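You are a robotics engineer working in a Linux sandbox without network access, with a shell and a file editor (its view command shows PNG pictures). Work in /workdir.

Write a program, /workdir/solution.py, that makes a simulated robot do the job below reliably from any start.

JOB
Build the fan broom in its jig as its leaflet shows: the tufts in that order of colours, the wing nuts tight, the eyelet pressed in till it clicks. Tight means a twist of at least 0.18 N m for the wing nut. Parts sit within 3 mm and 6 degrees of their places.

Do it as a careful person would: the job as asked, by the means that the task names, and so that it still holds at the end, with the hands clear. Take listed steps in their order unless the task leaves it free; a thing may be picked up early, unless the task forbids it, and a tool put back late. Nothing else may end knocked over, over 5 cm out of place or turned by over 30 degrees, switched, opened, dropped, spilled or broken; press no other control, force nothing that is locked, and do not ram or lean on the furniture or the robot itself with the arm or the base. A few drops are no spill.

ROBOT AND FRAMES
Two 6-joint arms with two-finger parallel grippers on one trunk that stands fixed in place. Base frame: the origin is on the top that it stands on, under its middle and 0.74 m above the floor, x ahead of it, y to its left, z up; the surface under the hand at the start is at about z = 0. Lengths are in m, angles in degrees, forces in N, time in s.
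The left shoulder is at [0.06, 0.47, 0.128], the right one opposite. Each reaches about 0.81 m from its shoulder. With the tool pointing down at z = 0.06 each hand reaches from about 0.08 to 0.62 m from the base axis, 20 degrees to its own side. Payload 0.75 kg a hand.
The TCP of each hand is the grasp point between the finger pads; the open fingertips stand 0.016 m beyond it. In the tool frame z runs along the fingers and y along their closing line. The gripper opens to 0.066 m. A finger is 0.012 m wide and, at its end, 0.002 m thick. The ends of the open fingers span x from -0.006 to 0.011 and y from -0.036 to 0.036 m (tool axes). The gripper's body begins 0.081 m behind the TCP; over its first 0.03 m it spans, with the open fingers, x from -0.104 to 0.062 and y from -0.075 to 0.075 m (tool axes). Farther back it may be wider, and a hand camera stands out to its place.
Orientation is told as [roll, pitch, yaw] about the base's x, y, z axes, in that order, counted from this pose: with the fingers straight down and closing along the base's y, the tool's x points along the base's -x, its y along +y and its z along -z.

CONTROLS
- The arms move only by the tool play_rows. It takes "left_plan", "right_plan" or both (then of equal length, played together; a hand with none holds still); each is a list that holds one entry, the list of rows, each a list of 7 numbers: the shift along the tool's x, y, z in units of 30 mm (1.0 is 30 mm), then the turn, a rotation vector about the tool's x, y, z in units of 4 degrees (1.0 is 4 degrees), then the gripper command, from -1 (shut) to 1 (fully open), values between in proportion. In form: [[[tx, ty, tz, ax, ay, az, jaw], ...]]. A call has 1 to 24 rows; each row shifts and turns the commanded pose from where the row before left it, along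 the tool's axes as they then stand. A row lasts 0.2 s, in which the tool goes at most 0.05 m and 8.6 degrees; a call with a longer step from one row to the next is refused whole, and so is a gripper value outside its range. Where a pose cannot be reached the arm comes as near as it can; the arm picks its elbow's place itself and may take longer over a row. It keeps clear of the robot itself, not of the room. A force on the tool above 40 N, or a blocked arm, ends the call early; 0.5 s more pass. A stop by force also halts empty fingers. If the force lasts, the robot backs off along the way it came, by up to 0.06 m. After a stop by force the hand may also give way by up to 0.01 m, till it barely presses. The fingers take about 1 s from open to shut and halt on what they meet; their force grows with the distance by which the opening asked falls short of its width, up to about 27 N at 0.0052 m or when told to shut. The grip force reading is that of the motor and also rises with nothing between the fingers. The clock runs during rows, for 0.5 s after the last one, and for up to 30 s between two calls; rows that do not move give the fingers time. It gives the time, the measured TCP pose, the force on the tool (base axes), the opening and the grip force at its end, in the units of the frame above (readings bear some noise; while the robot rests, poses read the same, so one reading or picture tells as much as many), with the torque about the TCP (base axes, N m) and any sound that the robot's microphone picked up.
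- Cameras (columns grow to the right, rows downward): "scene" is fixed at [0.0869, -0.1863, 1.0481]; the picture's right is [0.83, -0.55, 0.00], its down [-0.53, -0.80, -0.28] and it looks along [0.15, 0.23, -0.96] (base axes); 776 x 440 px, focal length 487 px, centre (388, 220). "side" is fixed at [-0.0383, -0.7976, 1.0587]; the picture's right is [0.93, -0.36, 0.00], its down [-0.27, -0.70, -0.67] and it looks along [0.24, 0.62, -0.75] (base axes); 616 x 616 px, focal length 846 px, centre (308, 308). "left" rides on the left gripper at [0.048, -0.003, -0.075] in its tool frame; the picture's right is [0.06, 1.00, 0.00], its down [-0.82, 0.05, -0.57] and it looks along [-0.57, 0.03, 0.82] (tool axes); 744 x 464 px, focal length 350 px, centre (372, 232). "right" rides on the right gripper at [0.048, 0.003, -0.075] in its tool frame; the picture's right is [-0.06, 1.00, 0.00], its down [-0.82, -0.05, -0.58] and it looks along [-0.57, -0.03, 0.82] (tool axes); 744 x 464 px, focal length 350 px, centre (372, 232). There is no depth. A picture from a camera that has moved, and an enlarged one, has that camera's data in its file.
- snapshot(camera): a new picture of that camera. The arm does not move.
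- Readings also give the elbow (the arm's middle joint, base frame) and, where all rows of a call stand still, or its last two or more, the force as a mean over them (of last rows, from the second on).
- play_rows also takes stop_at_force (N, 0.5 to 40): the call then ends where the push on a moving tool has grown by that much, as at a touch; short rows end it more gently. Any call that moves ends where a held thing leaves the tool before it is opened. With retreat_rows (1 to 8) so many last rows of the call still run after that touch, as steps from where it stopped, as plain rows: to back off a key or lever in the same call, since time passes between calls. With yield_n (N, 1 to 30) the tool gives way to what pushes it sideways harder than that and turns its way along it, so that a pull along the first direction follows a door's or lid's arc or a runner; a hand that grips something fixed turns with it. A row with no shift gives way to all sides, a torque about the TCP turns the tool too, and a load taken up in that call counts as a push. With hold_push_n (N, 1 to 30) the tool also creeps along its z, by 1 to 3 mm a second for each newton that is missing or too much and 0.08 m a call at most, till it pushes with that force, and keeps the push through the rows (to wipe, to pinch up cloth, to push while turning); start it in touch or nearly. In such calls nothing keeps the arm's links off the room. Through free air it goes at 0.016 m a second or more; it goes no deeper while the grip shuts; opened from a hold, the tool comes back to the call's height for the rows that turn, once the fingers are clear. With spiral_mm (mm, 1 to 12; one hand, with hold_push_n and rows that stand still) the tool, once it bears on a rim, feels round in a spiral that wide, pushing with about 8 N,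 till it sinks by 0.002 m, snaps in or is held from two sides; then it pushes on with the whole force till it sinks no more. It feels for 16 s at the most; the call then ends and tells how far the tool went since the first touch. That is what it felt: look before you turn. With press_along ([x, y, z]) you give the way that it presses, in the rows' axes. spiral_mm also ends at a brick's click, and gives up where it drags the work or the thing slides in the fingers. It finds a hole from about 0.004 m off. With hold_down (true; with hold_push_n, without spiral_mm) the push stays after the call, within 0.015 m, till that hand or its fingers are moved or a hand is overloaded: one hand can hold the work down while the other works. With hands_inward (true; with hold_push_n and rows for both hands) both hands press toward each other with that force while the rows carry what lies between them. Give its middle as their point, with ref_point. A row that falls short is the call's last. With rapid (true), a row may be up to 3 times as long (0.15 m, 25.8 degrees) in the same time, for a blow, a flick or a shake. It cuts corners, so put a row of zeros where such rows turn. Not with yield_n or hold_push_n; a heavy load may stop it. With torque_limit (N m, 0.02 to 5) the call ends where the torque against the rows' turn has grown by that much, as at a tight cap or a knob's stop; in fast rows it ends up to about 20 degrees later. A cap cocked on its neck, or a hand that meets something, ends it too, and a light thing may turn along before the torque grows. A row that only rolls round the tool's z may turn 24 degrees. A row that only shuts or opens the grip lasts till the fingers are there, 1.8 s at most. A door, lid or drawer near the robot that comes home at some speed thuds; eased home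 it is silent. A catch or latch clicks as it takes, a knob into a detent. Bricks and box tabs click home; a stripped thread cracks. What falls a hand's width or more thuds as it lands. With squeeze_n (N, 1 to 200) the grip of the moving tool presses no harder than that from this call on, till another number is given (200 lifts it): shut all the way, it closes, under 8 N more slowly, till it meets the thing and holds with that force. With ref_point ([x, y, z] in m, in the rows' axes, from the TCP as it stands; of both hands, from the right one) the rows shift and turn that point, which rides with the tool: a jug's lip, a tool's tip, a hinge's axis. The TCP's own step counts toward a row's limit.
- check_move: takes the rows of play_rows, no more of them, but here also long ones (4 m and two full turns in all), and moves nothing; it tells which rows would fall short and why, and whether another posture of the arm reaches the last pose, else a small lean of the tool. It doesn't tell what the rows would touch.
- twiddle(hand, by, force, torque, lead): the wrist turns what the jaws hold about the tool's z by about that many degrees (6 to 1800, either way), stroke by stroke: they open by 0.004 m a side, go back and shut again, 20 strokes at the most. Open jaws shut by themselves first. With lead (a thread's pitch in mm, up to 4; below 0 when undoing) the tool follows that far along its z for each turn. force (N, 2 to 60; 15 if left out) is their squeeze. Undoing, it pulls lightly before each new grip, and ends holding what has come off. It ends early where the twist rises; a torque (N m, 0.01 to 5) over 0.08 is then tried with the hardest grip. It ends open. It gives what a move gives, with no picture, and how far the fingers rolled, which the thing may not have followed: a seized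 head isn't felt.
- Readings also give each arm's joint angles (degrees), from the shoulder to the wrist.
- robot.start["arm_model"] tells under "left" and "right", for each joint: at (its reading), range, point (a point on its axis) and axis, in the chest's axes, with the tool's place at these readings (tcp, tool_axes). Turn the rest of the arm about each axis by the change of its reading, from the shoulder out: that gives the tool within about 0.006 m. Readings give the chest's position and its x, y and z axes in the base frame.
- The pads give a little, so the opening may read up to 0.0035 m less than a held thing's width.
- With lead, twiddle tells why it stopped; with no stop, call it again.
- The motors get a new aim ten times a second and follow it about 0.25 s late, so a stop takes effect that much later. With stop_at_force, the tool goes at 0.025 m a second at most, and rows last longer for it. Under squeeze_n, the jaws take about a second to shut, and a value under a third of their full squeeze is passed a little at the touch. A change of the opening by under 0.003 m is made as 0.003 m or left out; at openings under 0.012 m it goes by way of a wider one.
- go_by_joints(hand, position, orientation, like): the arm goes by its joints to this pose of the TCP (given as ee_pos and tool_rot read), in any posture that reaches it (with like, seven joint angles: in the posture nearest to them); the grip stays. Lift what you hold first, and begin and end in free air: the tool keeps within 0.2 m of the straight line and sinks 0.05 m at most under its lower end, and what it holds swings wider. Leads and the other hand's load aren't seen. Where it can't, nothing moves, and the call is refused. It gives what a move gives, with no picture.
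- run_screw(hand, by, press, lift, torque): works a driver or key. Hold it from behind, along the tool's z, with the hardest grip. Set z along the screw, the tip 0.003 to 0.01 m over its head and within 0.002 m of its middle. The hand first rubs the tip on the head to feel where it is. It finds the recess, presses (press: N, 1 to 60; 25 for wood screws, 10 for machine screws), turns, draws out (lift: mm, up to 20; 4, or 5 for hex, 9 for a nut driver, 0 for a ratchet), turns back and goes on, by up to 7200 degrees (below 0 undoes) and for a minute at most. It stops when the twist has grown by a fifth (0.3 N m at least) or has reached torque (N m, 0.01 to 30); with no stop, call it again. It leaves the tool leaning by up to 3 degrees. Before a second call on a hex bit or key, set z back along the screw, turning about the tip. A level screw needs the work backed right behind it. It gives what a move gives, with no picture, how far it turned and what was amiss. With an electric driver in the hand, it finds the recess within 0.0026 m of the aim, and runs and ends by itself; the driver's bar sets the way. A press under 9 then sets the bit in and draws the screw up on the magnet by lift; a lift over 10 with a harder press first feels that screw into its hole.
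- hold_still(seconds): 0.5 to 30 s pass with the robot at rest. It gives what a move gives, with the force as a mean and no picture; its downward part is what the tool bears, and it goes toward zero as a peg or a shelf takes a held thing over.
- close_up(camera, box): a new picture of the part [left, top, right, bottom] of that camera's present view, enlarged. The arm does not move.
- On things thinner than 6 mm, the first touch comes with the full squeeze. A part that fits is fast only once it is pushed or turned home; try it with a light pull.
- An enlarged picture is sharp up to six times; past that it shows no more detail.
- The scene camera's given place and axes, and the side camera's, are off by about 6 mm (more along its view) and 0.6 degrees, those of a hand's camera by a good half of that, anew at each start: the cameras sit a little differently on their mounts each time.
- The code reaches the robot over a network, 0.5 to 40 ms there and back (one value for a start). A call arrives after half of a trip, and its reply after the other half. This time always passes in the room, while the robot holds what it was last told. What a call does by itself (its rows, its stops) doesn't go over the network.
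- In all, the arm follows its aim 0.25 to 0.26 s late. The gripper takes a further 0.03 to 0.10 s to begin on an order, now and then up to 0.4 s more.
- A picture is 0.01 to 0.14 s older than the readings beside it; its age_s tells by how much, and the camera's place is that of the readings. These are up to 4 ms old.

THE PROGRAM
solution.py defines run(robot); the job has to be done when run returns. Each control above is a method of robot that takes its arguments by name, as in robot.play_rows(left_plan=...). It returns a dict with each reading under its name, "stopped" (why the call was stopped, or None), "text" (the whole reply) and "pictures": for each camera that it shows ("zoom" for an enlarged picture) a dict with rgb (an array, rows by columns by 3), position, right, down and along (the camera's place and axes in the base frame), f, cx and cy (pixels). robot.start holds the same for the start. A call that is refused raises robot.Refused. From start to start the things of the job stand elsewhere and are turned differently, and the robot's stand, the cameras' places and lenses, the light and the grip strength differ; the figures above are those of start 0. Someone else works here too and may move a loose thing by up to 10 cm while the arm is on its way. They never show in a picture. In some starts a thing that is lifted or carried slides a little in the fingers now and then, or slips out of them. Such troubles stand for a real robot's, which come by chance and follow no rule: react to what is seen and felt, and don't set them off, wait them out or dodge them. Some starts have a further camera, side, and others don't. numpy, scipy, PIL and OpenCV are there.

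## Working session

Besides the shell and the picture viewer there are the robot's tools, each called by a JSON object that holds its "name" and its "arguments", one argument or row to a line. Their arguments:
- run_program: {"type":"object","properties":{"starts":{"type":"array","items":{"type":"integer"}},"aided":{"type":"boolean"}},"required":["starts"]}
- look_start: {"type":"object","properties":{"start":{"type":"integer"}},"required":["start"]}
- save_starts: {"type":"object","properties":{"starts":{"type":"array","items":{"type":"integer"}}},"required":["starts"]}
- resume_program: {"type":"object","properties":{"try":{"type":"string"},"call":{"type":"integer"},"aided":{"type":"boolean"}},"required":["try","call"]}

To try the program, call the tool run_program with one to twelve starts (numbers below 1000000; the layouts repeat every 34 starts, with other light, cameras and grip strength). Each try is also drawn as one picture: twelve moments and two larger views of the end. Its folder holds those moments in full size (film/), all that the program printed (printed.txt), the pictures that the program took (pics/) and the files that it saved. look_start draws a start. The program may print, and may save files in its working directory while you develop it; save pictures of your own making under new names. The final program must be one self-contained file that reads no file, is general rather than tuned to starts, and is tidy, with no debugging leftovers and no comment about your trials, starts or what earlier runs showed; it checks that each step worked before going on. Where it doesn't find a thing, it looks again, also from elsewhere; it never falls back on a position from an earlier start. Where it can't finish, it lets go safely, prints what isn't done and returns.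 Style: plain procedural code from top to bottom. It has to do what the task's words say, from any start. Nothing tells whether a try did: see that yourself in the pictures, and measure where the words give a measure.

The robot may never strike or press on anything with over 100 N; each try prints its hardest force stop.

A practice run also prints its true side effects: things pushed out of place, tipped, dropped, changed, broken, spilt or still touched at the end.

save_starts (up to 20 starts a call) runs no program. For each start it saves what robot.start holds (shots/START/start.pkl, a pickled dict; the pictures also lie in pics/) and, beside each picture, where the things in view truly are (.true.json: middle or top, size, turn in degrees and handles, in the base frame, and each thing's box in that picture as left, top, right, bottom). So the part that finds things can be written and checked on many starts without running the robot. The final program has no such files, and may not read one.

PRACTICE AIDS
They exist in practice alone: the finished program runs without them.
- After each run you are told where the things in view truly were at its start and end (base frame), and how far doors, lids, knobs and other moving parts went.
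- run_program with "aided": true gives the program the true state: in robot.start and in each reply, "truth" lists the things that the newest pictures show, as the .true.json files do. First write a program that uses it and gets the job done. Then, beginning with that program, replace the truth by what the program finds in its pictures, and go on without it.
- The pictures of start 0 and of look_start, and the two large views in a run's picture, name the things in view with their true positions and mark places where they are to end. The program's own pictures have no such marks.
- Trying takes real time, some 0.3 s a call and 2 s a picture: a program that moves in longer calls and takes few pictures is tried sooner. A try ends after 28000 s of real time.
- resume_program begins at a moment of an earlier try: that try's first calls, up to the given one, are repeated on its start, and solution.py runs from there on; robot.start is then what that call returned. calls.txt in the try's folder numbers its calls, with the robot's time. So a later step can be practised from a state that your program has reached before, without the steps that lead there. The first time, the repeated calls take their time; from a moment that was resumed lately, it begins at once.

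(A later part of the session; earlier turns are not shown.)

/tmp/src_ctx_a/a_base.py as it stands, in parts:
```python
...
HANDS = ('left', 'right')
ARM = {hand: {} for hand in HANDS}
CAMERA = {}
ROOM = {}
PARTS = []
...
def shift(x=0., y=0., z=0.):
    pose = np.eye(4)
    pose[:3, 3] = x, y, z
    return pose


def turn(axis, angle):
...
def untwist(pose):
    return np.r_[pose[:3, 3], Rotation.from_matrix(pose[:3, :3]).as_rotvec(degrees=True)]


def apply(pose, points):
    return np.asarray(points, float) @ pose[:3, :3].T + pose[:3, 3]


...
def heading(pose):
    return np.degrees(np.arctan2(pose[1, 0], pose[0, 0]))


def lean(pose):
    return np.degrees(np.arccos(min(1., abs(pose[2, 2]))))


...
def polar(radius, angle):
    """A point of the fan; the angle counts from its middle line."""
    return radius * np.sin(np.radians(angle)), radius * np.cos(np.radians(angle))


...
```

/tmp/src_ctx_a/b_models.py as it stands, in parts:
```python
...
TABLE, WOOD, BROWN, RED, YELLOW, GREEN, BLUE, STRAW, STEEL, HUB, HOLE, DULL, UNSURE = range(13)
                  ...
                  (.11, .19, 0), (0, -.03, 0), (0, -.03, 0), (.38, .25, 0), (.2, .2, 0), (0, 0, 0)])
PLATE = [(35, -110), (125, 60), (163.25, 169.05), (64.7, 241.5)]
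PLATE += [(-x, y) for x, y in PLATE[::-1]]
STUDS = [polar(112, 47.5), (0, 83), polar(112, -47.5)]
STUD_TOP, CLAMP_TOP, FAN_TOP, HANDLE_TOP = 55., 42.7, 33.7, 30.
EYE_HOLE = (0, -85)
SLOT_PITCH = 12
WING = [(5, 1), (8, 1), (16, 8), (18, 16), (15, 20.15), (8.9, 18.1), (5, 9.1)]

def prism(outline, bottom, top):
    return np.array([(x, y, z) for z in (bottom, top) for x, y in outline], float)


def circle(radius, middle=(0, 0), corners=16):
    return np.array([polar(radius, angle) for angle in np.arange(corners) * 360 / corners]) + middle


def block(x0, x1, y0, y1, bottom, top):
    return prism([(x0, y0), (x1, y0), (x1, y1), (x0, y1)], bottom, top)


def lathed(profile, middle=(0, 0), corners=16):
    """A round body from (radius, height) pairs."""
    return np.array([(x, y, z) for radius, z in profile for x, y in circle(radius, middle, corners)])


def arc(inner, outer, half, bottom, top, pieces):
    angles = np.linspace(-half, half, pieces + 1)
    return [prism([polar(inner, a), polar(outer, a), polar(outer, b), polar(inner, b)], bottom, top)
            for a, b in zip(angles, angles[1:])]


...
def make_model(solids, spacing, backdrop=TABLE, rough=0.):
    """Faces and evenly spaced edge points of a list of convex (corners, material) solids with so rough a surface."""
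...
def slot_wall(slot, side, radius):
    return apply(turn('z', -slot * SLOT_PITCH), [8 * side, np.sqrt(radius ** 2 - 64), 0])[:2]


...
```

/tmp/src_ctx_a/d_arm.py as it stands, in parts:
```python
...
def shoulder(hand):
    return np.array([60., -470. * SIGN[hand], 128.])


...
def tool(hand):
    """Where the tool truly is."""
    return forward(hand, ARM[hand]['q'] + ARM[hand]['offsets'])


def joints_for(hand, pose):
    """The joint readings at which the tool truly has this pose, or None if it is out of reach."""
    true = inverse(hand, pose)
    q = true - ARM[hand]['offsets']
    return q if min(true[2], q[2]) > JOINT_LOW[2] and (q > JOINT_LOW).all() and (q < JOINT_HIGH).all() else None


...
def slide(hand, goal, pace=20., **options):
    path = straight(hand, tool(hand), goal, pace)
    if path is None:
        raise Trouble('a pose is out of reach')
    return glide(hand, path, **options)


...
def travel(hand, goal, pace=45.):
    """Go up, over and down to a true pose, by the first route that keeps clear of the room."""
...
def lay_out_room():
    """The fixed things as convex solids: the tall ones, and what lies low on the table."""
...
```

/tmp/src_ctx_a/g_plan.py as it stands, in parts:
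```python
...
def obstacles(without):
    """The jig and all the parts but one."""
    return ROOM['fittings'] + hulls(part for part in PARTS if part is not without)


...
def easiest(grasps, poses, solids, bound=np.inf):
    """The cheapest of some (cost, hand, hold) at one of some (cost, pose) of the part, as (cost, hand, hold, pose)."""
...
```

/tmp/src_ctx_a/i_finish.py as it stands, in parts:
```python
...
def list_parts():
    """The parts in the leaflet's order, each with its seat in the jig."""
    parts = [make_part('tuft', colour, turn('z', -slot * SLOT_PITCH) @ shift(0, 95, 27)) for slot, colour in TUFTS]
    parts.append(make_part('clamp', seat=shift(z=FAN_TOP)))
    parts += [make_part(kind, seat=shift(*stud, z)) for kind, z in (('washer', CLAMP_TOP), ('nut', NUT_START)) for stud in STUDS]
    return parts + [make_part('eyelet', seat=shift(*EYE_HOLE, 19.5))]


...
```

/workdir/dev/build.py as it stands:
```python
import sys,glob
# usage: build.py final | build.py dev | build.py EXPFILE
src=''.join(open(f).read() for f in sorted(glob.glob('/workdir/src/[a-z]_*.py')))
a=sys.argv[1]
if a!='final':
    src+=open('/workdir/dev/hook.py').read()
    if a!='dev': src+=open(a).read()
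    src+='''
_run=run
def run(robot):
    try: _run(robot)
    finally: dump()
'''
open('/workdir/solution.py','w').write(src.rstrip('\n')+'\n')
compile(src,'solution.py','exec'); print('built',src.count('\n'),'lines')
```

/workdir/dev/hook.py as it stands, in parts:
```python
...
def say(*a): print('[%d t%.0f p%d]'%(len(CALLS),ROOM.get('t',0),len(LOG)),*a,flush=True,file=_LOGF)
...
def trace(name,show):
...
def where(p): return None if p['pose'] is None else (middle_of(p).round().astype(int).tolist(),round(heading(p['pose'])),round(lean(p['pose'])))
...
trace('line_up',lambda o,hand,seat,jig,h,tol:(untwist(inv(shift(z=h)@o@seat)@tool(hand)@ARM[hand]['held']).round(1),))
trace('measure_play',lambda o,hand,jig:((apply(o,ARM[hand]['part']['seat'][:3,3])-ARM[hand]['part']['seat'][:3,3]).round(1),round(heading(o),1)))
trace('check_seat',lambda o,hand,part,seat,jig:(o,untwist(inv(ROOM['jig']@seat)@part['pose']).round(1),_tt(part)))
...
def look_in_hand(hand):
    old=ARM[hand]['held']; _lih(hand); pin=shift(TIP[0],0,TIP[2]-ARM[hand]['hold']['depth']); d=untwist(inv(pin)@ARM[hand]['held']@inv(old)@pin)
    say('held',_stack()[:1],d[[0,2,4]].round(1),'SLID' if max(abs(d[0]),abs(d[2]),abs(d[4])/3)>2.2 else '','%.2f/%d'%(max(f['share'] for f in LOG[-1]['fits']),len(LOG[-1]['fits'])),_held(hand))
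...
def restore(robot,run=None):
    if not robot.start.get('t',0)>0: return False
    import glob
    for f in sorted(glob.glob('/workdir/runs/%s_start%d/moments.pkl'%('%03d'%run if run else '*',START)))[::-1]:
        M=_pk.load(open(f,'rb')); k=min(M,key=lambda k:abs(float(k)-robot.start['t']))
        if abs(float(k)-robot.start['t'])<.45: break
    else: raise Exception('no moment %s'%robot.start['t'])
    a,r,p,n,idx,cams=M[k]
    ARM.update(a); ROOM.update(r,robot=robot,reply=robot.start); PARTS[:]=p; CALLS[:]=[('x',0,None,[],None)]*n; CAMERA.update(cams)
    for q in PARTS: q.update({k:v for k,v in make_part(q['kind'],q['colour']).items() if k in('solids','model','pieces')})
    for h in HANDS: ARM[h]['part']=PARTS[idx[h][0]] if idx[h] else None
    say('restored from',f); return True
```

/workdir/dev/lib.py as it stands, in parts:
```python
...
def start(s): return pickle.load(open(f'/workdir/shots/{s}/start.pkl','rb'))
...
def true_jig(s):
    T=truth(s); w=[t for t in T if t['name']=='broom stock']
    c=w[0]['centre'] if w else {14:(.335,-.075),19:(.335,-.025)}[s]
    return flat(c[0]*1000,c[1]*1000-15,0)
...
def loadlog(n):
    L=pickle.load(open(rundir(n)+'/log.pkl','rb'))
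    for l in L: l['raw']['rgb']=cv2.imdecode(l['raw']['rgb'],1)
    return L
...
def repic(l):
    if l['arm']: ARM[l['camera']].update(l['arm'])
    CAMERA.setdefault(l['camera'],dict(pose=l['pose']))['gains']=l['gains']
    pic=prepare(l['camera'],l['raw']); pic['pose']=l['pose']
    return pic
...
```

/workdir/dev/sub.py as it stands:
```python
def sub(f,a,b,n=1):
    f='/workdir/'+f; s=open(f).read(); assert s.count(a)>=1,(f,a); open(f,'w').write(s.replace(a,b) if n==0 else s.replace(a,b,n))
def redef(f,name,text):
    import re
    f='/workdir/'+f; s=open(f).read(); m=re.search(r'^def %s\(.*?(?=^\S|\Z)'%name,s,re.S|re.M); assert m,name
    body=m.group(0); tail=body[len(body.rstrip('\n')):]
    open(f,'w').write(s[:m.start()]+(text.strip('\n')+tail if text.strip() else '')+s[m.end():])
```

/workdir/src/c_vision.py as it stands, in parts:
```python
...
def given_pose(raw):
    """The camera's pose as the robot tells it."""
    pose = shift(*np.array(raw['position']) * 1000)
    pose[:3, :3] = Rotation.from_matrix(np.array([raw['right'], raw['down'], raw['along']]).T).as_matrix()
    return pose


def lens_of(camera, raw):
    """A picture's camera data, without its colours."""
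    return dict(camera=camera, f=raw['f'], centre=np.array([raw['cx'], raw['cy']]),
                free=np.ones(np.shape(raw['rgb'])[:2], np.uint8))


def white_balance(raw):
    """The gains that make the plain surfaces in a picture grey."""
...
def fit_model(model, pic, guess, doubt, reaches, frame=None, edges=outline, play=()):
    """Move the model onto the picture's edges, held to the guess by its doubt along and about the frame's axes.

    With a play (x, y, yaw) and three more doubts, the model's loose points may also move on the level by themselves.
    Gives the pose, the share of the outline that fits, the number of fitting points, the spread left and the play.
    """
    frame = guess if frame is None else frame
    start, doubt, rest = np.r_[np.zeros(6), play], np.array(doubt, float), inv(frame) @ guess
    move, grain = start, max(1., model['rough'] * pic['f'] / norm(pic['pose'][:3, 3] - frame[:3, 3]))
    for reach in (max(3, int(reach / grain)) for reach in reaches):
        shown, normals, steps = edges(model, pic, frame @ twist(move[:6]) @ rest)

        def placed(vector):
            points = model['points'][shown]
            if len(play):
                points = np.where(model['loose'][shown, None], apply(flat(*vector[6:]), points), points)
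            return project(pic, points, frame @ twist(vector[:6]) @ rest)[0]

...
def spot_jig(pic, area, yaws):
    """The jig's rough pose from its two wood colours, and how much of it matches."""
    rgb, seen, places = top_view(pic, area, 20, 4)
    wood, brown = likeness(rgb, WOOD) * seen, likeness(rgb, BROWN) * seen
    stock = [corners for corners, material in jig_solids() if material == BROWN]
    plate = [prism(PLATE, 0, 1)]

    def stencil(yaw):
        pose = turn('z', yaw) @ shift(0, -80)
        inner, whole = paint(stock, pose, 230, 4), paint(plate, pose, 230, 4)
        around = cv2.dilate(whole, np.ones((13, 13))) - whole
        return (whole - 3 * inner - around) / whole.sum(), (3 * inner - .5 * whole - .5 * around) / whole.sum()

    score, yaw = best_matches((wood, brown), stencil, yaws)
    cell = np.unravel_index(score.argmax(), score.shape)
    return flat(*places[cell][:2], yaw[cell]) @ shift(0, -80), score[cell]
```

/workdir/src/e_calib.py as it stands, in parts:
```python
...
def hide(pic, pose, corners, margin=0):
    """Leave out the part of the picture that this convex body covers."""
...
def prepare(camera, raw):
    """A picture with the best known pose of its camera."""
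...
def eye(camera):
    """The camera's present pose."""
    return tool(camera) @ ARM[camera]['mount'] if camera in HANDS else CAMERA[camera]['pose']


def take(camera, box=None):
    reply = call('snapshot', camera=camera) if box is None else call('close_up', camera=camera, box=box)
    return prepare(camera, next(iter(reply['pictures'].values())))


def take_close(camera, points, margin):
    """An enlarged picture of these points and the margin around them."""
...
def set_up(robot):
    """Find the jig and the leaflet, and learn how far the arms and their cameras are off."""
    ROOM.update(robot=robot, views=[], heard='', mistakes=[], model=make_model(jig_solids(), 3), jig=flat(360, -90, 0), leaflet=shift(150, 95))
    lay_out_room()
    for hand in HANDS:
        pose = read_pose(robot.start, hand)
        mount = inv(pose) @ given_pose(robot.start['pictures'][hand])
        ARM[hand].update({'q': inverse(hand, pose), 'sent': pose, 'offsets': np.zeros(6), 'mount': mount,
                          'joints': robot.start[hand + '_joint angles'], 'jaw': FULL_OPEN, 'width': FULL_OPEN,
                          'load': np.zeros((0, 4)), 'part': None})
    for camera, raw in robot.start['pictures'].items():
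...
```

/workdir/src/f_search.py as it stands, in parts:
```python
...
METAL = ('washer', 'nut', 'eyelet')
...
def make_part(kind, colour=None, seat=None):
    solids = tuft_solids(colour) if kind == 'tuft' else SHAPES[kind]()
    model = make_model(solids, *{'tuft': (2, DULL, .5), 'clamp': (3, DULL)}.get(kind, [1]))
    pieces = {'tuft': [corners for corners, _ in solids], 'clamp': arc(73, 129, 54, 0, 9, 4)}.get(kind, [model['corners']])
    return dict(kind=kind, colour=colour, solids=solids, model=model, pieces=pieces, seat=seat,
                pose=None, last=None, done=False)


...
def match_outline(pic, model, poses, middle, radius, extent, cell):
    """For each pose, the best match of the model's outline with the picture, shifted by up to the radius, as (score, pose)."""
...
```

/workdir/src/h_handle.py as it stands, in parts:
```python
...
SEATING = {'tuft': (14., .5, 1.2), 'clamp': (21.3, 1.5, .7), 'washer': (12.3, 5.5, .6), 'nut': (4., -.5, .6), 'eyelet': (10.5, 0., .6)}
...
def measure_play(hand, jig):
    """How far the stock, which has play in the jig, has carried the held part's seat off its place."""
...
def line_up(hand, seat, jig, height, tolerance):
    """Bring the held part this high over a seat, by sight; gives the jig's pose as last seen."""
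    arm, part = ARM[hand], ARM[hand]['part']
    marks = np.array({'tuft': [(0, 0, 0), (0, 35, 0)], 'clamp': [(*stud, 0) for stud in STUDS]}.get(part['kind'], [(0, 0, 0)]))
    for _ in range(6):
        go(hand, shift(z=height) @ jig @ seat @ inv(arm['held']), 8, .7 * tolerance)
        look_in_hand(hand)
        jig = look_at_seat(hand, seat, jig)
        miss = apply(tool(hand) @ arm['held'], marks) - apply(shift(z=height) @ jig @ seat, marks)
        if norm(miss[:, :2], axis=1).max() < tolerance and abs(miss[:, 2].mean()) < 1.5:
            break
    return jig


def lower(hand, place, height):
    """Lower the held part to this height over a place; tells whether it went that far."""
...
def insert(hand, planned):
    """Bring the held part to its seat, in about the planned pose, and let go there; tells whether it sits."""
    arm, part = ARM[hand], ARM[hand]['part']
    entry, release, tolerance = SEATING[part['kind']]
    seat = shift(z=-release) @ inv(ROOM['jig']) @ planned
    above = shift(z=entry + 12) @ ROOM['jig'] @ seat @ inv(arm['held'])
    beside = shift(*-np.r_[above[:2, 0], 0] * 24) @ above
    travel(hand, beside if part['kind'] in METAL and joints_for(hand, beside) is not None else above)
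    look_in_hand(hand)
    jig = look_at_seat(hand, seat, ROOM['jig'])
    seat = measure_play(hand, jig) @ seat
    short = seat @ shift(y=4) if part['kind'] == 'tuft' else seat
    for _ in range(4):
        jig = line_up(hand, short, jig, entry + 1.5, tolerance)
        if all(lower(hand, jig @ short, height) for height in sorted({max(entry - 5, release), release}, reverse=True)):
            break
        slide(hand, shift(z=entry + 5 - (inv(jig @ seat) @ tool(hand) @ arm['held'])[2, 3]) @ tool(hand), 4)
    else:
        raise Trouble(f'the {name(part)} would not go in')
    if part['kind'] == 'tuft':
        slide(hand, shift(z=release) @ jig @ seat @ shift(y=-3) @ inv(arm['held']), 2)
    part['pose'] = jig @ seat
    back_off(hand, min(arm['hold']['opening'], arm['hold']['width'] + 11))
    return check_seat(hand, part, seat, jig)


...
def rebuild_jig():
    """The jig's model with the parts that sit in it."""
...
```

```bash
cd /workdir/dev; python3 - <<'EOF'
from sub import *
f='src/b_models.py'
sub(f,"PLATE = [(35, -110), (125, 60), (163.25, 169.05), (64.7, 241.5)]","PLATE = [(35, -110), (125.4, 59.8), (164, 169.3), (65, 242.2)]")
sub(f,"STUDS = [polar(112, 47.5), (0, 83), polar(112, -47.5)]","STUDS = [polar(112, 47.7), (0, 83), polar(112, -47.7)]")
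sub(f,"[8 * side, np.sqrt(radius ** 2 - 64), 0]","[8.5 * side, np.sqrt(radius ** 2 - 8.5 ** 2), 0]")
redef(f,'jig_solids','''
def stud_solid(middle=(0, 0), corners=12):
    return lathed([(2.95, FAN_TOP), (2.95, STUD_TOP - 1.5), (2, STUD_TOP)], middle, corners)


def jig_solids():
    stock = arc(73, SLOT_END, 54.2, 12, 33.5, 12) + arc(93.5, 130.1, 54.2, 12, 20, 12)
    stock += [block(-13, 13, -70, 76, 12, HANDLE_TOP), block(-15, 15, -100, -70, 12, HANDLE_TOP)]
    stock += [prism([slot_wall(k, 1, 93.5), slot_wall(k, 1, 129.4), slot_wall(k + 1, -1, 129.4),
                     slot_wall(k + 1, -1, 93.5)], 12, 32) for k in range(-3, 3)]
    wood = [prism(PLATE, 0, 12), block(-14.8, 14.8, -110, -100.5, 12, 23.5)] + arc(200.5, 215.6, 43.1, 12, 20.4, 10)
    pins = []
    for side in (-1, 1):
        stock.append(prism([slot_wall(3 * side, side, 93.5), slot_wall(3 * side, side, 129.3), polar(130.1, 45 * side),
                            polar(130.1, 54.2 * side), polar(93.5, 54.2 * side)], 12, 33.5))
        wood += [block(14 * side, 27.8 * side, y - 12.3, y + 12.3, 12, 23.5) for y in (22.1, -47.9)]
        pins += [prism(circle(4.4, (x * side, y), 12), 12, top) for x, y, top in ((70.1, 19.8, 13), (102.7, 88.9, 24))]
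    beside = [block(121, 129, -205, -35, 0, 12), block(113, 137, -205, -35, 0, 3), block(20, 60, -195, -155, 0, 22)]
    hole = [prism(circle(6.5, EYE_HOLE, 24), 13, HANDLE_TOP + .02)]
    groups = (stock, BROWN), (map(stud_solid, STUDS), STEEL), (hole, HOLE), (wood, WOOD), (pins, HUB), (beside, UNSURE)
    return [(solid, material) for group, material in groups for solid in group]
''')
sub(f,"SLOT_PITCH = 12\n","SLOT_PITCH, SLOT_END = 12, 94.3\n")
sub('src/i_finish.py',"shift(0, 95, 27)","shift(0, SLOT_END + .2, 27)")
sub('src/c_vision.py',"np.where(model['loose'][shown, None], apply","np.where(np.isin(model['owners'][shown, None], (WOOD, HUB)), apply")
sub('src/c_vision.py',"the model's loose points may also move on the level by themselves.","the jig's plate may also move on the level under the stock.")
EOF
cat ev_search.py | head -40; cd ..; dev/py <<'EOF'
ROOM['model']=make_model(jig_solids(),3)
for s in range(0,34):
    st=start(s); out=[]
    for cam,raw in st['pictures'].items():
        if cam in HANDS: continue
        CAMERA[cam]=dict(lens_of(cam,raw),gains=white_balance(raw),pose=given_pose(raw))
        pic=prepare(cam,raw)
        guess,score=spot_jig(pic,(0,800,-500,500),range(-180,180,6))
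        pic['free']&=cv2.erode((pic['rgb'].max(2)>60).astype(np.uint8),np.ones((3,3)))
        pose,share,count=fit_model(ROOM['model'],pic,guess,(15,15,10,1,1,5),(8,5,3,2))[:3]
        out.append('%s %.2f %.2f %d %s'%(cam,score,share,count,untwist(inv(true_jig(s))@pose)[[0,1,2,5]].round()))
    print(s,*out)
EOF
```

```text
exec(open('/workdir/dev/lib.py').read())
for d in sorted(glob.glob('/workdir/runs/%03d_start*'%int(sys.argv[1]))):
    s=int(d.split('start')[-1]); loadstate((int(sys.argv[1]),s)); T=true_parts(s); out=[]
    for p in PARTS:
        if p['pose'] is None: out.append(p['kind']+':none'); continue
        t=min((t for t in T if (t['kind'],t['colour'])==(p['kind'],p['colour'])),key=lambda t:norm(middle_of(t)-middle_of(p)))
        e=middle_of(p)-middle_of(t); a=min(norm(untwist(inv(q)@p['pose'])[3:]) for q in alike(t,t['pose']))
        out.append('%s%s:%.0f/%.0f'%('!!' if norm(e)>10 or a>15 else '',p['kind'][0],norm(e),a))
    L=open(d+'/log.txt').read().splitlines()
    print(s,' '.join(out),'scans',sum('] scan' in l for l in L),L[-1])
0 scene 0.60 0.81 402 [-8. 13.  2. -0.] side 0.33 0.50 384 [ 7.  5. -5. -1.]
1 scene 0.38 0.83 294 [-2. -6. -2.  0.] side 0.51 0.67 475 [6. 7. 2. 0.]
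2 scene 0.54 0.93 399 [ 2.  3. -8.  1.] side 0.65 0.97 1148 [-5.  1. -6.  0.]
3 scene 0.55 0.85 484 [-13.  -9.   1.  -0.] side 0.47 0.83 912 [ 8.  1.  4. -0.]
4 scene 0.37 0.89 371 [-9. -1.  5. -0.] side 0.41 0.67 708 [ 3.  5. -5.  0.]
5 scene 0.32 0.75 346 [ 2. -3.  2.  0.] side 0.44 0.72 444 [ 4. 10. -3.  0.]
6 scene 0.46 0.71 383 [20. -1. -4.  0.] side 0.50 0.81 578 [ 20. -10.  -5.  -0.]
7 scene 0.55 0.76 467 [ 8.  2. -9.  0.] side 0.27 0.66 445 [10.  5. -1. -0.]
8 scene 0.33 0.52 359 [-1. -1.  7. -1.] side 0.41 0.73 534 [ 2. -3. -1.  0.]
9 scene 0.38 0.63 371 [10.  5.  0. -0.] side 0.55 0.96 1242 [ 2. -2. -4.  0.]
10 scene 0.52 0.83 417 [-10.  -5.  -8.  -1.] side 0.57 0.79 851 [ 8.  1.  4. -0.]
11 scene 0.57 0.88 509 [-3. -2. -3. -1.] side 0.59 0.94 968 [ 5. -2.  1. -0.]
12 scene 0.32 0.88 521 [15.  9.  0. -0.] side 0.38 0.70 546 [ 4. -3. -4.  0.]
13 scene 0.44 0.80 366 [11.  3. -1.  0.] side 0.55 0.98 881 [  3.  -1. -11.  -0.]
14 scene 0.47 0.93 471 [  6. -11.  14.   0.] side 0.59 0.95 997 [0. 9. 5. 0.]
15 scene 0.36 0.89 306 [ 6. -6.  6.  0.] side 0.21 0.61 565 [ 3. -6. -5. -1.]
16 scene 0.41 0.81 323 [-9.  8. -6.  0.] side 0.65 0.92 612 [ 9.  7.  5. -0.]
17 scene 0.38 0.72 353 [ 6.  1. -1.  0.] side 0.62 0.94 855 [ 1.  1. -9.  0.]
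18 scene 0.36 0.75 484 [14. -7. 13.  0.] side 0.50 0.69 657 [-3. -8. -5. -0.]
19 scene 0.44 0.96 554 [-5. -8. -3.  1.] side 0.70 0.93 873 [ 4.  7. -4.  0.]
20 scene 0.46 0.65 449 [14. -5.  5.  0.] side 0.46 0.86 727 [ 7. 12.  5.  0.]
21 scene 0.38 0.66 390 [-2. -9.  1.  0.] side 0.37 0.83 882 [16.  7. 10. -0.]
22 scene 0.30 0.93 430 [ 1.  8. -8.  0.] side 0.59 0.75 737 [3. 1. 1. 0.]
23 scene 0.39 0.78 352 [-6. -3.  1.  1.] side 0.45 0.70 835 [-0.  5. -4.  0.]
24 scene 0.64 0.92 966 [ 0.  2. -1.  0.] side 0.49 0.71 686 [ 6.  3. -5.  0.]
25 scene 0.53 0.81 500 [5. 8. 5. 0.] side 0.31 0.77 595 [ 1. 10.  3. -0.]
26 scene 0.50 0.87 298 [-8.  6. -5.  0.] side 0.41 0.58 577 [ 1.  1. -3.  0.]
27 scene 0.42 0.60 287 [-10.  -4.  -8.   0.] side 0.26 0.64 683 [-3.  4. -1.  0.]
28 scene 0.37 0.61 365 [13. -7. -1. -0.] side 0.47 0.97 805 [-2. -3.  3.  0.]
29 scene 0.51 0.77 311 [ 1.  8. -4.  0.] side 0.38 0.64 453 [ 0.  6. -3.  0.]
30 scene 0.45 0.77 340 [14.  1.  6. -0.] side 0.57 0.96 969 [ 5.  2. -6. -0.]
31 scene 0.41 0.68 324 [ 3.  2. -1. -0.] side 0.36 0.60 592 [ 1.  2. -4.  0.]
32 scene 0.48 0.63 418 [-1.  1. -2.  0.] side 0.47 0.71 703 [12. -8. -3. -0.]
33 scene 0.39 0.85 365 [-14.   3.  -3.   1.] side 0.52 0.81 684 [ 8. -4. -8. -0.]
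```

```bash
cd /workdir; cat > /tmp/ev.py <<'EOF'
S=pickle.load(open('/workdir/ck/studs.pkl','rb'))
sm=make_model([(stud_solid(corners=24),STEEL)],.5,DULL); keep=sm['points'][:,2]>STUD_TOP-8; sm=dict(sm,points=sm['points'][keep],tangents=sm['tangents'][keep])
hm=make_model([(prism(circle(6.5,corners=32),HANDLE_TOP-.02,HANDLE_TOP),HOLE)],.5,BROWN)
T=list_parts(); cur=None; R=[]
for s,i,k,l,jig,seat,arm in S:
    if cur!=s: L=loadlog((30,s)); cur=s
    pic=repic(L[i]); pic0=repic(L[i-1]); assert 'look_at_seat' in L[i-1]['stack']
    part=make_part(k)
    for piece in part['pieces']: hide(pic0,pic0['tool']@arm['held'],piece,5)
    row=[]
    for mode in (RED,UNSURE):
        solids=jig_solids()+[(apply(T[7]['seat'],c),m if mode==RED else UNSURE) for c,m in T[7]['solids']]
        for p in T[:7]: solids+=[(apply(p['seat'],c),UNSURE) for c in p['pieces']]
        if k!='washer':
            for st in STUDS: solids+=[(lathed([(12.5,42),(12.5,46)],st),UNSURE)]
        m=make_model(solids,3)
        pose,share,count,sp,play=fit_model(m,pic0,jig,(3,3,2,.5,.5,.5,1,1,.5),(14,8,4,3),jig@shift(*seat,45),play=np.zeros(3))
        top=pose@shift(*seat,0)
        sc,p2=next(match_outline(pic,hm if k=='eyelet' else sm,[top],apply(top,(0,0,HANDLE_TOP if k=='eyelet' else STUD_TOP)),3,10,.15))
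        row+=[share,count,*play,sc,*(inv(top)@p2)[:2,3]]
    print(s,i,k,np.array(row[:8]),np.array(row[8:])); R.append(row)
print(np.sqrt((np.array(R)**2).mean(0)))
EOF
dev/py < /tmp/ev.py
```

```text
0 227 washer [  0.82 135.     0.33  -0.95   0.24   0.88  -0.    -1.5 ] [  0.9  108.    -0.28  -1.47  -0.12   0.61  -0.01  -3.  ]
0 245 washer [  0.77 209.     0.43   0.25   0.     0.89  -0.    -0.9 ] [  0.82 183.     0.44   0.8    0.07   0.9    0.     0.  ]
0 280 washer [  0.83 189.     0.    -0.71  -0.17   0.92  -0.    -0.6 ] [  0.87 171.     0.01   0.33   0.16   0.92  -0.3   -0.  ]
0 326 nut [  0.82 273.    -0.08  -0.91  -0.08   0.84   0.45  -0.6 ] [  0.81 245.    -0.1   -0.7   -0.03   0.83   0.15  -0.3 ]
0 348 nut [  0.85 213.    -0.14  -1.94   0.47   0.85  -0.14  -0.9 ] [  0.83 145.    -0.02  -1.24   0.5    0.81   0.15  -0.3 ]
0 389 nut [  0.84 317.    -0.4   -1.72   1.13   0.82  -1.16  -1.97] [  0.81 290.    -0.19  -3.98   0.84   0.29  -0.7   -3.01]
0 406 eyelet [  0.84 278.    -0.01  -0.35   0.72   0.81   0.    -0.3 ] [  0.85 273.    -0.01  -0.34   0.72   0.81   0.15  -0.3 ]
0 434 eyelet [  0.87 275.     0.    -0.39   0.68   0.81   0.    -0.3 ] [  0.87 270.     0.01  -0.37   0.67   0.81   0.    -0.3 ]
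2 177 washer [  0.81 113.    -0.78  -0.88   0.59   0.93  -0.9   -1.2 ] [ 0.97 87.    0.05  0.47  0.2   0.92  0.3  -0.15]
2 276 washer [  0.76 106.    -0.96  -0.86   0.51   0.76  -0.6   -1.05] [ 0.94 84.   -0.07  0.3   0.14  0.68  0.3  -0.3 ]
2 826 washer [  0.87 105.    -0.68  -0.65   0.49   0.65  -1.05  -1.5 ] [ 0.96 81.    0.1   0.27  0.13  0.66  0.3  -0.3 ]
3 155 washer [  0.8  323.    -0.24  -0.35   0.33   0.91   0.61  -1.35] [  0.86 310.    -0.22  -1.27   0.36   0.93   0.62  -2.24]
3 173 washer [  0.74 179.    -0.04   0.76   0.04   0.89  -0.     0.15] [  0.89 142.     0.49   0.64  -0.05   0.85   0.15   0.3 ]
3 194 washer [  0.69 197.     0.1   -0.15   0.01   0.86  -0.6    0.6 ] [  0.8  189.    -0.09  -0.4    0.94   0.8   -1.16  -1.68]
3 213 nut [  0.9  108.    -0.51   0.03   0.09   0.88  -1.64  -1.66] [ 0.94 87.    0.42  0.41  0.04  0.88 -0.45 -1.2 ]
3 237 nut [  0.86 104.    -0.42   0.14   0.1    0.84  -1.05  -0.9 ] [ 0.92 89.    0.38  0.38  0.04  0.86  0.3  -0.3 ]
3 259 nut [  0.92 113.    -0.56  -0.02   0.09   0.82  -0.75  -0.6 ] [ 0.95 93.    0.35  0.41  0.05  0.83  0.3  -0.15]
3 281 nut [  0.93 111.    -0.4    0.18   0.07   0.83  -0.9   -0.6 ] [ 0.93 89.    0.41  0.38  0.03  0.87  0.3  -0.3 ]
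3 307 nut [  0.9  104.    -0.53  -0.1    0.05   0.85  -0.9   -0.75] [ 0.91 84.    0.88  0.51 -0.03  0.85  1.65  0.3 ]
3 334 nut [  0.75 148.    -0.16  -1.61   0.13   0.89  -0.9   -0.16] [  0.77 125.    -0.28  -1.47   0.51   0.89  -0.6   -0.16]
3 360 nut [  0.77 154.    -0.58  -1.41   0.01   0.89  -0.75  -0.3 ] [  0.77 126.    -0.14  -1.46   0.52   0.89  -0.6   -0.31]
8 152 washer [  0.75 216.    -0.16  -0.52  -0.22   0.86  -0.16  -0.75] [  0.8  176.    -0.09   0.16  -0.32   0.9    0.15  -0.15]
8 237 washer [  0.75 201.    -0.29  -0.53  -0.17   0.47  -0.16  -0.75] [  0.76 157.    -0.31   0.48  -0.03   0.48  -0.3    0.45]
11 161 washer [  0.76 284.    -0.25  -0.65  -0.16   0.9    1.35  -0.76] [  0.8  263.    -0.43  -1.34   0.06   0.88   0.9   -1.2 ]
11 178 washer [  0.69 213.    -0.04  -0.06   0.45   0.85   0.    -0.15] [  0.82 167.     0.07   0.11   0.31   0.79  -0.     0.15]
[  0.81 199.82   0.41   0.84   0.39   0.84   0.74   0.95   0.86 177.02   0.31   1.11   0.39   0.81   0.55   1.1 ]
```

```bash
cd /workdir; cat > /tmp/ev.py <<'EOF'
S=pickle.load(open('/workdir/ck/studs.pkl','rb'))
T=list_parts(); cur=None; R=[]
def model(k,mode):
    solids=[(c,UNSURE if mode=='c' and m==BROWN and c[:,1].min()>20 else m) for c,m in jig_solids()]+[(apply(T[7]['seat'],c),m) for c,m in T[7]['solids']]
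    for p in T[:7]: solids+=[(apply(p['seat'],c),UNSURE) for c in p['pieces']]
    if k!='washer':
        for st in STUDS: solids+=[(lathed([(12.5,42),(12.5,46)],st),UNSURE)]
    return make_model(solids,3)
M={(k,m):model(k,m) for k in('washer','nut','eyelet') for m in 'abc'}
for s,i,k,l,jig,seat,arm in S:
    if cur!=s: L=loadlog((30,s)); cur=s
    j=next(j for j in range(i+1,len(L)) if 'look_at_seat' in L[j]['stack'])
    part=make_part(k); row=[]; top=(*seat,HANDLE_TOP if k=='eyelet' else STUD_TOP)
    row+=list(apply(L[j]['fits'][0]['pose'],top)-apply(jig,top))
    for mode in 'abc':
        play=np.zeros(3); g=jig; out=[]
        for n in (i-1,j):
            pic0=repic(L[n])
            for piece in part['pieces']: hide(pic0,pic0['tool']@L[n]['arm']['held'],piece,5)
            if mode=='a': g=fit_model(M[k,mode],pic0,g,(3,3,2,.5,.5,.5),(14,8,4,3),g@shift(*seat,45))[0]
            else: g,share,count,sp,play=fit_model(M[k,mode],pic0,g,(3,3,2,.5,.5,.5,*([1,1,.5] if n<j else [.1,.1,.05])),(14,8,4,3),g@shift(*seat,45),play=play)
            out.append(apply(g,top))
        row+=list(out[1]-out[0])
    print(s,i,k,np.array(row).round(1)); R.append([s]+row)
R=np.array(R); print(np.sqrt((R[R[:,0]!=3,1:]**2).mean(0))); print(np.sqrt((R[R[:,0]==3,1:]**2).mean(0)))
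EOF
dev/py < /tmp/ev.py
```

```text
0 227 washer [-1.7  0.7 -0.5 -0.9 -0.7  0.6 -1.4 -0.9  1.  -0.9 -0.9  0.4]
0 245 washer [-0.8 -0.5 -0.6 -0.9 -0.7 -0.6 -0.7 -0.6 -0.5 -0.7 -0.7 -0.6]
0 280 washer [-0.5  0.  -0.6 -0.3 -0.1 -0.6 -0.3 -0.2 -0.6 -0.3 -0.1 -0.6]
0 326 nut [ 0.2 -0.1 -0.1  0.3 -0.   0.2  0.2 -0.   0.2  0.2 -0.   0.2]
0 348 nut [-0.1  0.2  0.5 -0.3  0.3  0.2 -0.2  0.4 -0.  -0.2  0.4 -0. ]
0 389 nut [-1.7 -1.4  0.6 -0.4 -0.3 -1.1 -0.5 -0.1 -1.1 -0.3  0.  -1.1]
0 406 eyelet [ 1.1 -0.5 -0.5  0.8 -0.3  1.7  0.1 -0.2  0.1  0.1 -0.1  0.2]
0 434 eyelet [-0.1 -0.5  0.  -0.4 -0.6  1.4 -0.1 -0.5 -1.  -0.1 -0.4 -1. ]
2 177 washer [-0.7 -0.4  0.2 -0.5  1.2 -0.2 -1.2 -0.   0.3 -1.2 -0.   0.3]
2 276 washer [ 0.1  0.1 -0.9  0.4  1.3 -0.4 -0.5 -0.2  0.  -0.5 -0.2  0. ]
2 826 washer [ 0.1  0.1  0.1  0.   0.3  0.1 -0.7  0.2  0.8 -0.7  0.2  0.8]
3 155 washer [-1.8  0.9  0.6 -0.  -0.2 -0.2  0.2  0.1 -0.3  0.1  0.2 -0.3]
3 173 washer [-0.4 -0.4 -0.4  0.  -0.3 -0.3 -0.1 -0.3 -0.3 -0.5 -0.5 -0.2]
3 194 washer [ 0.4 -0.2  0.3 -0.1  0.3 -0.2 -0.2  0.3 -0.1 -0.2  0.4 -0.3]
3 213 nut [ 1.7  0.3 -1.4  2.2  0.5 -1.6  0.3 -0.3  0.1  0.3 -0.3  0.1]
3 237 nut [ 1.2  0.3 -1.   1.8  0.5 -1.5  0.1 -0.2  0.1  0.1 -0.2  0.1]
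3 259 nut [ 1.3  0.1 -1.4  1.9  0.2 -1.7  0.1 -0.5  0.1 -0.  -0.6  0.2]
3 281 nut [ 1.4  0.3 -1.   2.1  0.5 -1.5  0.1 -0.4  0.4  0.1 -0.4  0.4]
3 307 nut [-0.1 -0.4 -0.1 -0.1 -0.4  0.4  0.2 -0.2 -0.  -0.9 -0.7  0.8]
3 334 nut [ 0.1 -0.1 -0.5 -1.4  0.6 -0.8 -1.4  0.6 -0.9 -1.2  0.5 -0.7]
3 360 nut [-0.   0.2 -0.4 -1.4  1.  -0.8 -1.   0.9 -0.7 -1.   0.8 -0.7]
8 152 washer [-0.3 -0.  -0.8  0.1 -0.6 -0.3 -0.   0.2 -0.3  0.1  0.2 -0.2]
8 237 washer [-0.3 -0.1 -0.4  0.2 -0.7 -0.4  0.1 -0.3 -0.3  0.1 -0.2 -0.3]
11 161 washer [-0.9 -0.6  0.1  0.2 -0.5 -0.1  0.3  0.2 -0.3  0.3  0.1 -0.3]
11 178 washer [-0.4 -0.  -1.   0.2 -0.5 -1.1 -0.1 -0.2 -1.1  0.  -0.1 -1. ]
[0.81 0.51 0.56 0.47 0.65 0.77 0.6  0.38 0.63 0.52 0.34 0.58]
[1.09 0.37 0.84 1.43 0.5  1.07 0.57 0.44 0.4  0.6  0.5  0.46]
```

```bash
cd /workdir/dev; python3 - <<'EOF'
from sub import *
f='src/h_handle.py'
redef(f,'look_at_seat','''
def look_at_seat(hand, seat, guess, play=1.):
    """The stock's pose as the hand's camera has it, about this seat; it may have moved by so much in its jig."""
    pic, part = take(hand), ARM[hand]['part']
    for piece in part['pieces'] if part else ():
        hide(pic, pic['tool'] @ ARM[hand]['held'], piece, 5)
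    pose, share, _, _, found = fit_model(ROOM['model'], pic, guess, (3, 3, 2, .5, .5, .5, play, play, play / 2), (14, 8, 4, 3),
                                         guess @ shift(*seat[:3, 3]), play=ROOM['play'])
    if share < .4:
        return guess
    ROOM['play'] = np.clip(found, (-1.5, -2, -1), (1.5, 2, 1))
    return pose
''')
redef(f,'measure_play','''
def find_mark(hand, jig):
    """How far the stud or the hole that the held part is meant for lies off its place."""
    part = ARM[hand]['part']
    if part['kind'] == 'eyelet':
        top, model = HANDLE_TOP, make_model([(prism(circle(6.5, corners=32), HANDLE_TOP - .02, HANDLE_TOP), HOLE)], .5, BROWN)
    else:
        top, model = STUD_TOP, make_model([(stud_solid(STUD_TOP - 8, corners=24), STEEL)], .5, DULL)
    place = jig @ shift(*(STUDS[1] if part['kind'] == 'clamp' else part['seat'][:2, 3]))
    pic = take_close(hand, apply(place, model['points']), 8)
    score, pose = next(match_outline(pic, model, [place], apply(place, (0, 0, top)), 3.5, 12, .15), (0, None))
    return shift(*(inv(place) @ pose)[:2, 3]) if score > .45 else np.eye(4)


def look_past(hand, seat):
    """Hold the part beside and over its seat, so that the camera sees that; gives the stock's pose and the seat in it."""
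    arm, part = ARM[hand], ARM[hand]['part']
    above = ROOM['jig'] @ shift(0, 30 * (part['kind'] == 'clamp'), SEATING[part['kind']][0]) @ seat @ inv(arm['held'])
    back = -np.r_[above[:2, 0], 0] * (part['kind'] != 'tuft')
    poses = [shift(*(back * way + (0, 0, height))) @ above for way, height in ((24, 12), (14, 22), (0, 36), (0, 20))]
    travel(hand, next((pose for pose in poses if joints_for(hand, pose) is not None), poses[0]))
    look_in_hand(hand)
    jig = look_at_seat(hand, seat, ROOM['jig'])
    return jig, seat if part['kind'] == 'tuft' else find_mark(hand, jig) @ seat
''')
sub(f,"jig = look_at_seat(hand, seat, jig)\n        miss","jig = look_at_seat(hand, seat, jig, .1)\n        miss")
sub(f,"""    above = shift(z=entry + 12) @ ROOM['jig'] @ seat @ inv(arm['held'])
    beside = shift(*-np.r_[above[:2, 0], 0] * 24) @ above
    travel(hand, beside if part['kind'] in METAL and joints_for(hand, beside) is not None else above)
    look_in_hand(hand)
    jig = look_at_seat(hand, seat, ROOM['jig'])
    seat = measure_play(hand, jig) @ seat
""","""    jig, seat = look_past(hand, seat)
""")
sub('src/b_models.py',"def stud_solid(middle=(0, 0), corners=12):\n    return lathed([(2.95, FAN_TOP),","def stud_solid(foot, middle=(0, 0), corners=12):\n    return lathed([(2.95, foot),")
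sub('src/b_models.py',"(map(stud_solid, STUDS), STEEL)","(studs, STEEL)")
sub('src/b_models.py',"    hole = [prism(circle(6.5, EYE_HOLE, 24), 13, HANDLE_TOP + .02)]\n","    studs, hole = [stud_solid(FAN_TOP, stud) for stud in STUDS], [prism(circle(6.5, EYE_HOLE, 24), 13, HANDLE_TOP + .02)]\n")
sub('src/e_calib.py',"mistakes=[], ","mistakes=[], play=np.zeros(3), ")
sub('dev/hook.py',"trace('measure_play',lambda o,hand,jig:((apply(o,ARM[hand]['part']['seat'][:3,3])-ARM[hand]['part']['seat'][:3,3]).round(1),round(heading(o),1)))","trace('find_mark',lambda o,hand,jig:(o[:2,3].round(1),))")
sub('dev/hook.py',"    say('restored from',f); return True","    for q,n in zip(PARTS,list_parts()): q['seat']=n['seat']\n    ROOM.setdefault('play',np.zeros(3)); rebuild_jig(); lay_out_room()\n    say('restored from',f); return True")
EOF
cd ..; for s in 2 3 8 11; do echo == $s; grep -n "plan =====\|pick True" runs/030_start$s/log.txt | grep -A1 "clamp\|washer\|nut" | cut -c1-150 | head -16; done; head -5 runs/030_start2/calls.txt; cat exp/n5.py | head -30
```

```text
== 2
255:[489 t444 p154] plan ===== clamp ([276, -291, 4], 10, 0) right seat w56/66 lean 11,11 cost 3
260:[506 t463 p157] pick True width 55.4
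281:[561 t501 p172] plan ===== washer ([513, -154, 13], 0, 0) right seat w22/34 lean 15,15 cost 5
287:[573 t516 p175] pick True width 20.3
319:[644 t568 p194] plan ===== washer ([477, -10, 60], -45, 3) right seat w22/34 lean 21,24 cost 5
411:[735 t619 p271] plan ===== washer ([513, -265, 13], 1, 0) right seat w22/34 lean 15,15 cost 5
417:[748 t632 p274] pick True width 20.2
457:[856 t705 p301] plan ===== washer ([477, -10, 59], -45, 4) right seat w22/34 lean 20,24 cost 5
851:[1470 t1056 p821] plan ===== washer ([512, -209, 13], 1, 0) right seat w22/34 lean 15,15 cost 5
857:[1483 t1070 p824] pick True width 19.4
887:[1550 t1117 p841] plan ===== washer ([473, -13, 58], -45, 1) right seat w22/34 lean 24,24 cost 5
== 3
211:[334 t326 p126] plan ===== clamp ([341, -509, 4], -165, 0) right seat w56/66 lean 0,0 cost 1
216:[346 t338 p129] pick True width 55.4
247:[421 t389 p150] plan ===== washer ([460, -262, 13], -1, 0) right seat w22/34 lean 0,0 cost 3
253:[433 t402 p153] pick True width 20.7
274:[486 t438 p168] plan ===== washer ([458, -314, 13], 0, 0) right seat w22/34 lean 0,0 cost 2
280:[499 t451 p171] pick True width 20.7
306:[561 t493 p189] plan ===== washer ([458, -203, 13], 0, 0) right seat w22/34 lean 0,0 cost 2
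312:[576 t507 p192] pick True width 20.7
327:[594 t522 p201] plan ===== nut ([417, -379, 7], -62, 90) right rest [ 530. -513.] w36/50 lean 34,45 cost 16 cpu 5.1
334:[604 t542 p203] plan ===== nut ([416, -378, 7], 118, 90) right rest [ 350. -513.] w36/50 lean 40,39 cost 16 cpu 4.3
340:[621 t567 p206] pick True width 34.4
345:[630 t580 p208] plan ===== nut ([352, -514, 10], 141, 0) right seat w14/28 lean 4,4 cost 1
351:[646 t597 p211] pick True width 12.9
385:[735 t663 p232] plan ===== nut ([351, -573, 11], -40, 0) right seat w14/28 lean 5,4 cost 1
391:[747 t673 p235] pick True width 12.9
423:[816 t728 p254] plan ===== nut ([372, -573, 13], -40, 0) right seat w14/28 lean 5,4 cost 1
== 8
232:[380 t391 p128] plan ===== clamp ([284, -434, 4], 40, 0) right seat w56/66 lean 0,0 cost 1
237:[397 t408 p131] pick True width 55.3
261:[440 t436 p147] plan ===== washer ([473, -304, 13], 0, 0) right seat w22/34 lean 7,7 cost 2
267:[455 t451 p150] pick True width 20.3
297:[521 t502 p167] plan ===== washer ([424, -55, 60], 75, 1) right seat w22/34 lean 7,7 cost 2
397:[598 t546 p232] plan ===== washer ([468, -255, 13], 0, 0) right seat w22/34 lean 7,7 cost 2
403:[613 t564 p235] pick True width 19.9 cpu 2.0
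418:[636 t581 p244] plan ===== washer ([469, -255, 13], 0, 0) right seat w22/34 lean 0,0 cost 2
== 11
90:[54 t126 p30] plan ===== nut ([207, 89, 7], 139, 90) left rest [  90. -195.] w36/50 lean 29,50 cost 20 cpu 3.9
95:[57 t143 p31] plan ===== nut ([210, 89, 7], -41, 90) left rest [  90. -195.] w36/42 lean 34,45 cost 21 cpu 3.3
101:[69 t158 p34] pick True width 34.3
--
255:[357 t429 p126] plan ===== clamp ([286, -376, 4], -90, 0) right seat w56/66 lean 0,0 cost 1
260:[374 t447 p129] pick True width 55.4
288:[423 t488 p144] plan ===== clamp ([531, -515, 5], -60, 0) right seat w56/66 lean 0,0 cost 1
293:[434 t497 p147] pick True width 55.4
308:[459 t518 p156] plan ===== washer ([465, -249, 13], 0, 0) right seat w22/34 lean 0,0 cost 2
314:[474 t534 p159] pick True width 20.3
336:[513 t562 p173] plan ===== washer ([464, -300, 13], 0, 0) right seat w22/34 lean 0,0 cost 2
342:[527 t580 p176] pick True width 19.5
374:[601 t636 p195] plan ===== washer ([338, -55, 61], 0, 1) right seat w22/34 lean 0,0 cost 1
1 1.2 s go_by_joints
2 3.6 s play_rows
3 3.6 s snapshot
4 4.5 s go_by_joints
5 7.0 s play_rows

def choose(part,seats,holds=None,rise=25,hands=HANDS,free=True):
    solids=obstacles(part); best=(np.inf,)
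    for hand in hands:
        for hold in holds or grips(part['kind']):
            a=effort(hand,part['pose']@hold['pose'],hold['opening'],solids,20)
            if a<best[0]:
                for seat in seats:
                    b=effort(hand,seat@hold['pose'],hold['width']+6,solids,rise)
                    if a+b<best[0]: best=(a+b,hand,hold,seat)
    say('choose',part['kind'],best[:2],(lean(part['pose']@best[2]['pose']),lean(best[3]@best[2]['pose'])) if len(best)>1 else None)
    return best
def put(part,seat,gap,tol,free=False):
    J=ROOM['jig']; e=ENTRY[part['kind']]
    seats=[J@seat@turn('z',a) for a in (range(0,360,30) if free else [0])]
    best=choose(part,[shift(z=gap)@s for s in seats],rise=e+8)
    if len(best)<2: return
    _,hand,hold,s=best
    pick(hand,part,hold); look_in_hand(hand,take(hand))
    travel(hand,shift(z=e+8-gap)@s@inv(ARM[hand]['held']))
    goal=line_up(hand,seat,e+2.5,tol)
    for h in np.arange(e-3,gap-.1,-4).tolist()+[gap]:
        slide(hand,shift(z=h)@goal,2.5); say('desc',h,apply(tool(hand),TIP)-apply(shift(z=h)@goal,TIP),ROOM['reply'][hand+'_contact_force'])
    settle(hand,shift(z=gap)@goal,1.,3); say('at',apply(tool(hand),TIP)-apply(shift(z=gap)@goal,TIP))
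    look_in_hand(hand,take(hand))
    let_go(hand,hold['width']+8)
    slide(hand,tool(hand)@shift(z=-45),10); jaws(hand,FULL_OPEN)
    part['pose']=goal@ARM[hand]['held']; look_at_part(hand,part,2); add_to_jig(part); tell_truth({'clamp':'bar'}.get(part['kind'],part['kind']))
    return hand
```

```bash
cd /workdir; cat > exp/c1.py <<'EOF'

def run(robot):
    restore(robot,30)
    hand=next(h for h in HANDS if ARM[h]['part']); arm=ARM[hand]; part=arm['part']
    entry,release,tol=SEATING[part['kind']]
    rel=shift(z=release)@ROOM['jig']@part['seat']
    seats=[rel@turn('z',a) for a in range(0,360,15 if part['kind'] in METAL else 360)]
    planned=easiest([(0,hand,arm['hold'])],[(0,s) for s in seats],obstacles(part))[3]
    seat0=shift(z=-release)@inv(ROOM['jig'])@planned
    r=planned[:3,3]-shoulder(hand) if part['kind']!='clamp' else apply(planned,(0,83,0))-shoulder(hand); r[2]=0; r/=norm(r); B=np.array([r,np.cross((0,0,1),r),(0,0,1)])
    m=(0,83,0) if part['kind']=='clamp' else (0,0,0)
    for o in [(0,0),(1.2,0),(-1.2,0),(0,1.2),(0,-1.2),(0,0),(2,0),(-2,0),(0,2),(0,-2),(0,0)]:
        jig,seat=look_past(hand,seat0)
        d=shift(*(B.T@(*o,0)))
        aim=inv(jig)@d@jig@seat
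        jig=line_up(hand,aim,jig,entry+1.5,tol)
        e=lambda:(B@(apply(tool(hand)@arm['held'],m)-apply(shift(z=entry)@jig@seat,m))).round(1)
        e0=e(); h=max(entry-5,release)
        ok=lower(hand,jig@aim,h)
        print(o,'mark',(seat-seat0)[:2,3].round(1),'before',e0,ok,'after',e(),'lean %.0f'%lean(tool(hand)@arm['held']),'F',(B@ROOM['reply'].get(hand+'_contact_force',[0,0,0])).round())
        slide(hand,shift(z=entry+5-(inv(jig@seat)@tool(hand)@arm['held'])[2,3])@tool(hand),4)
EOF
python3 dev/build.py exp/c1.py
```

```text
built 1907 lines
```

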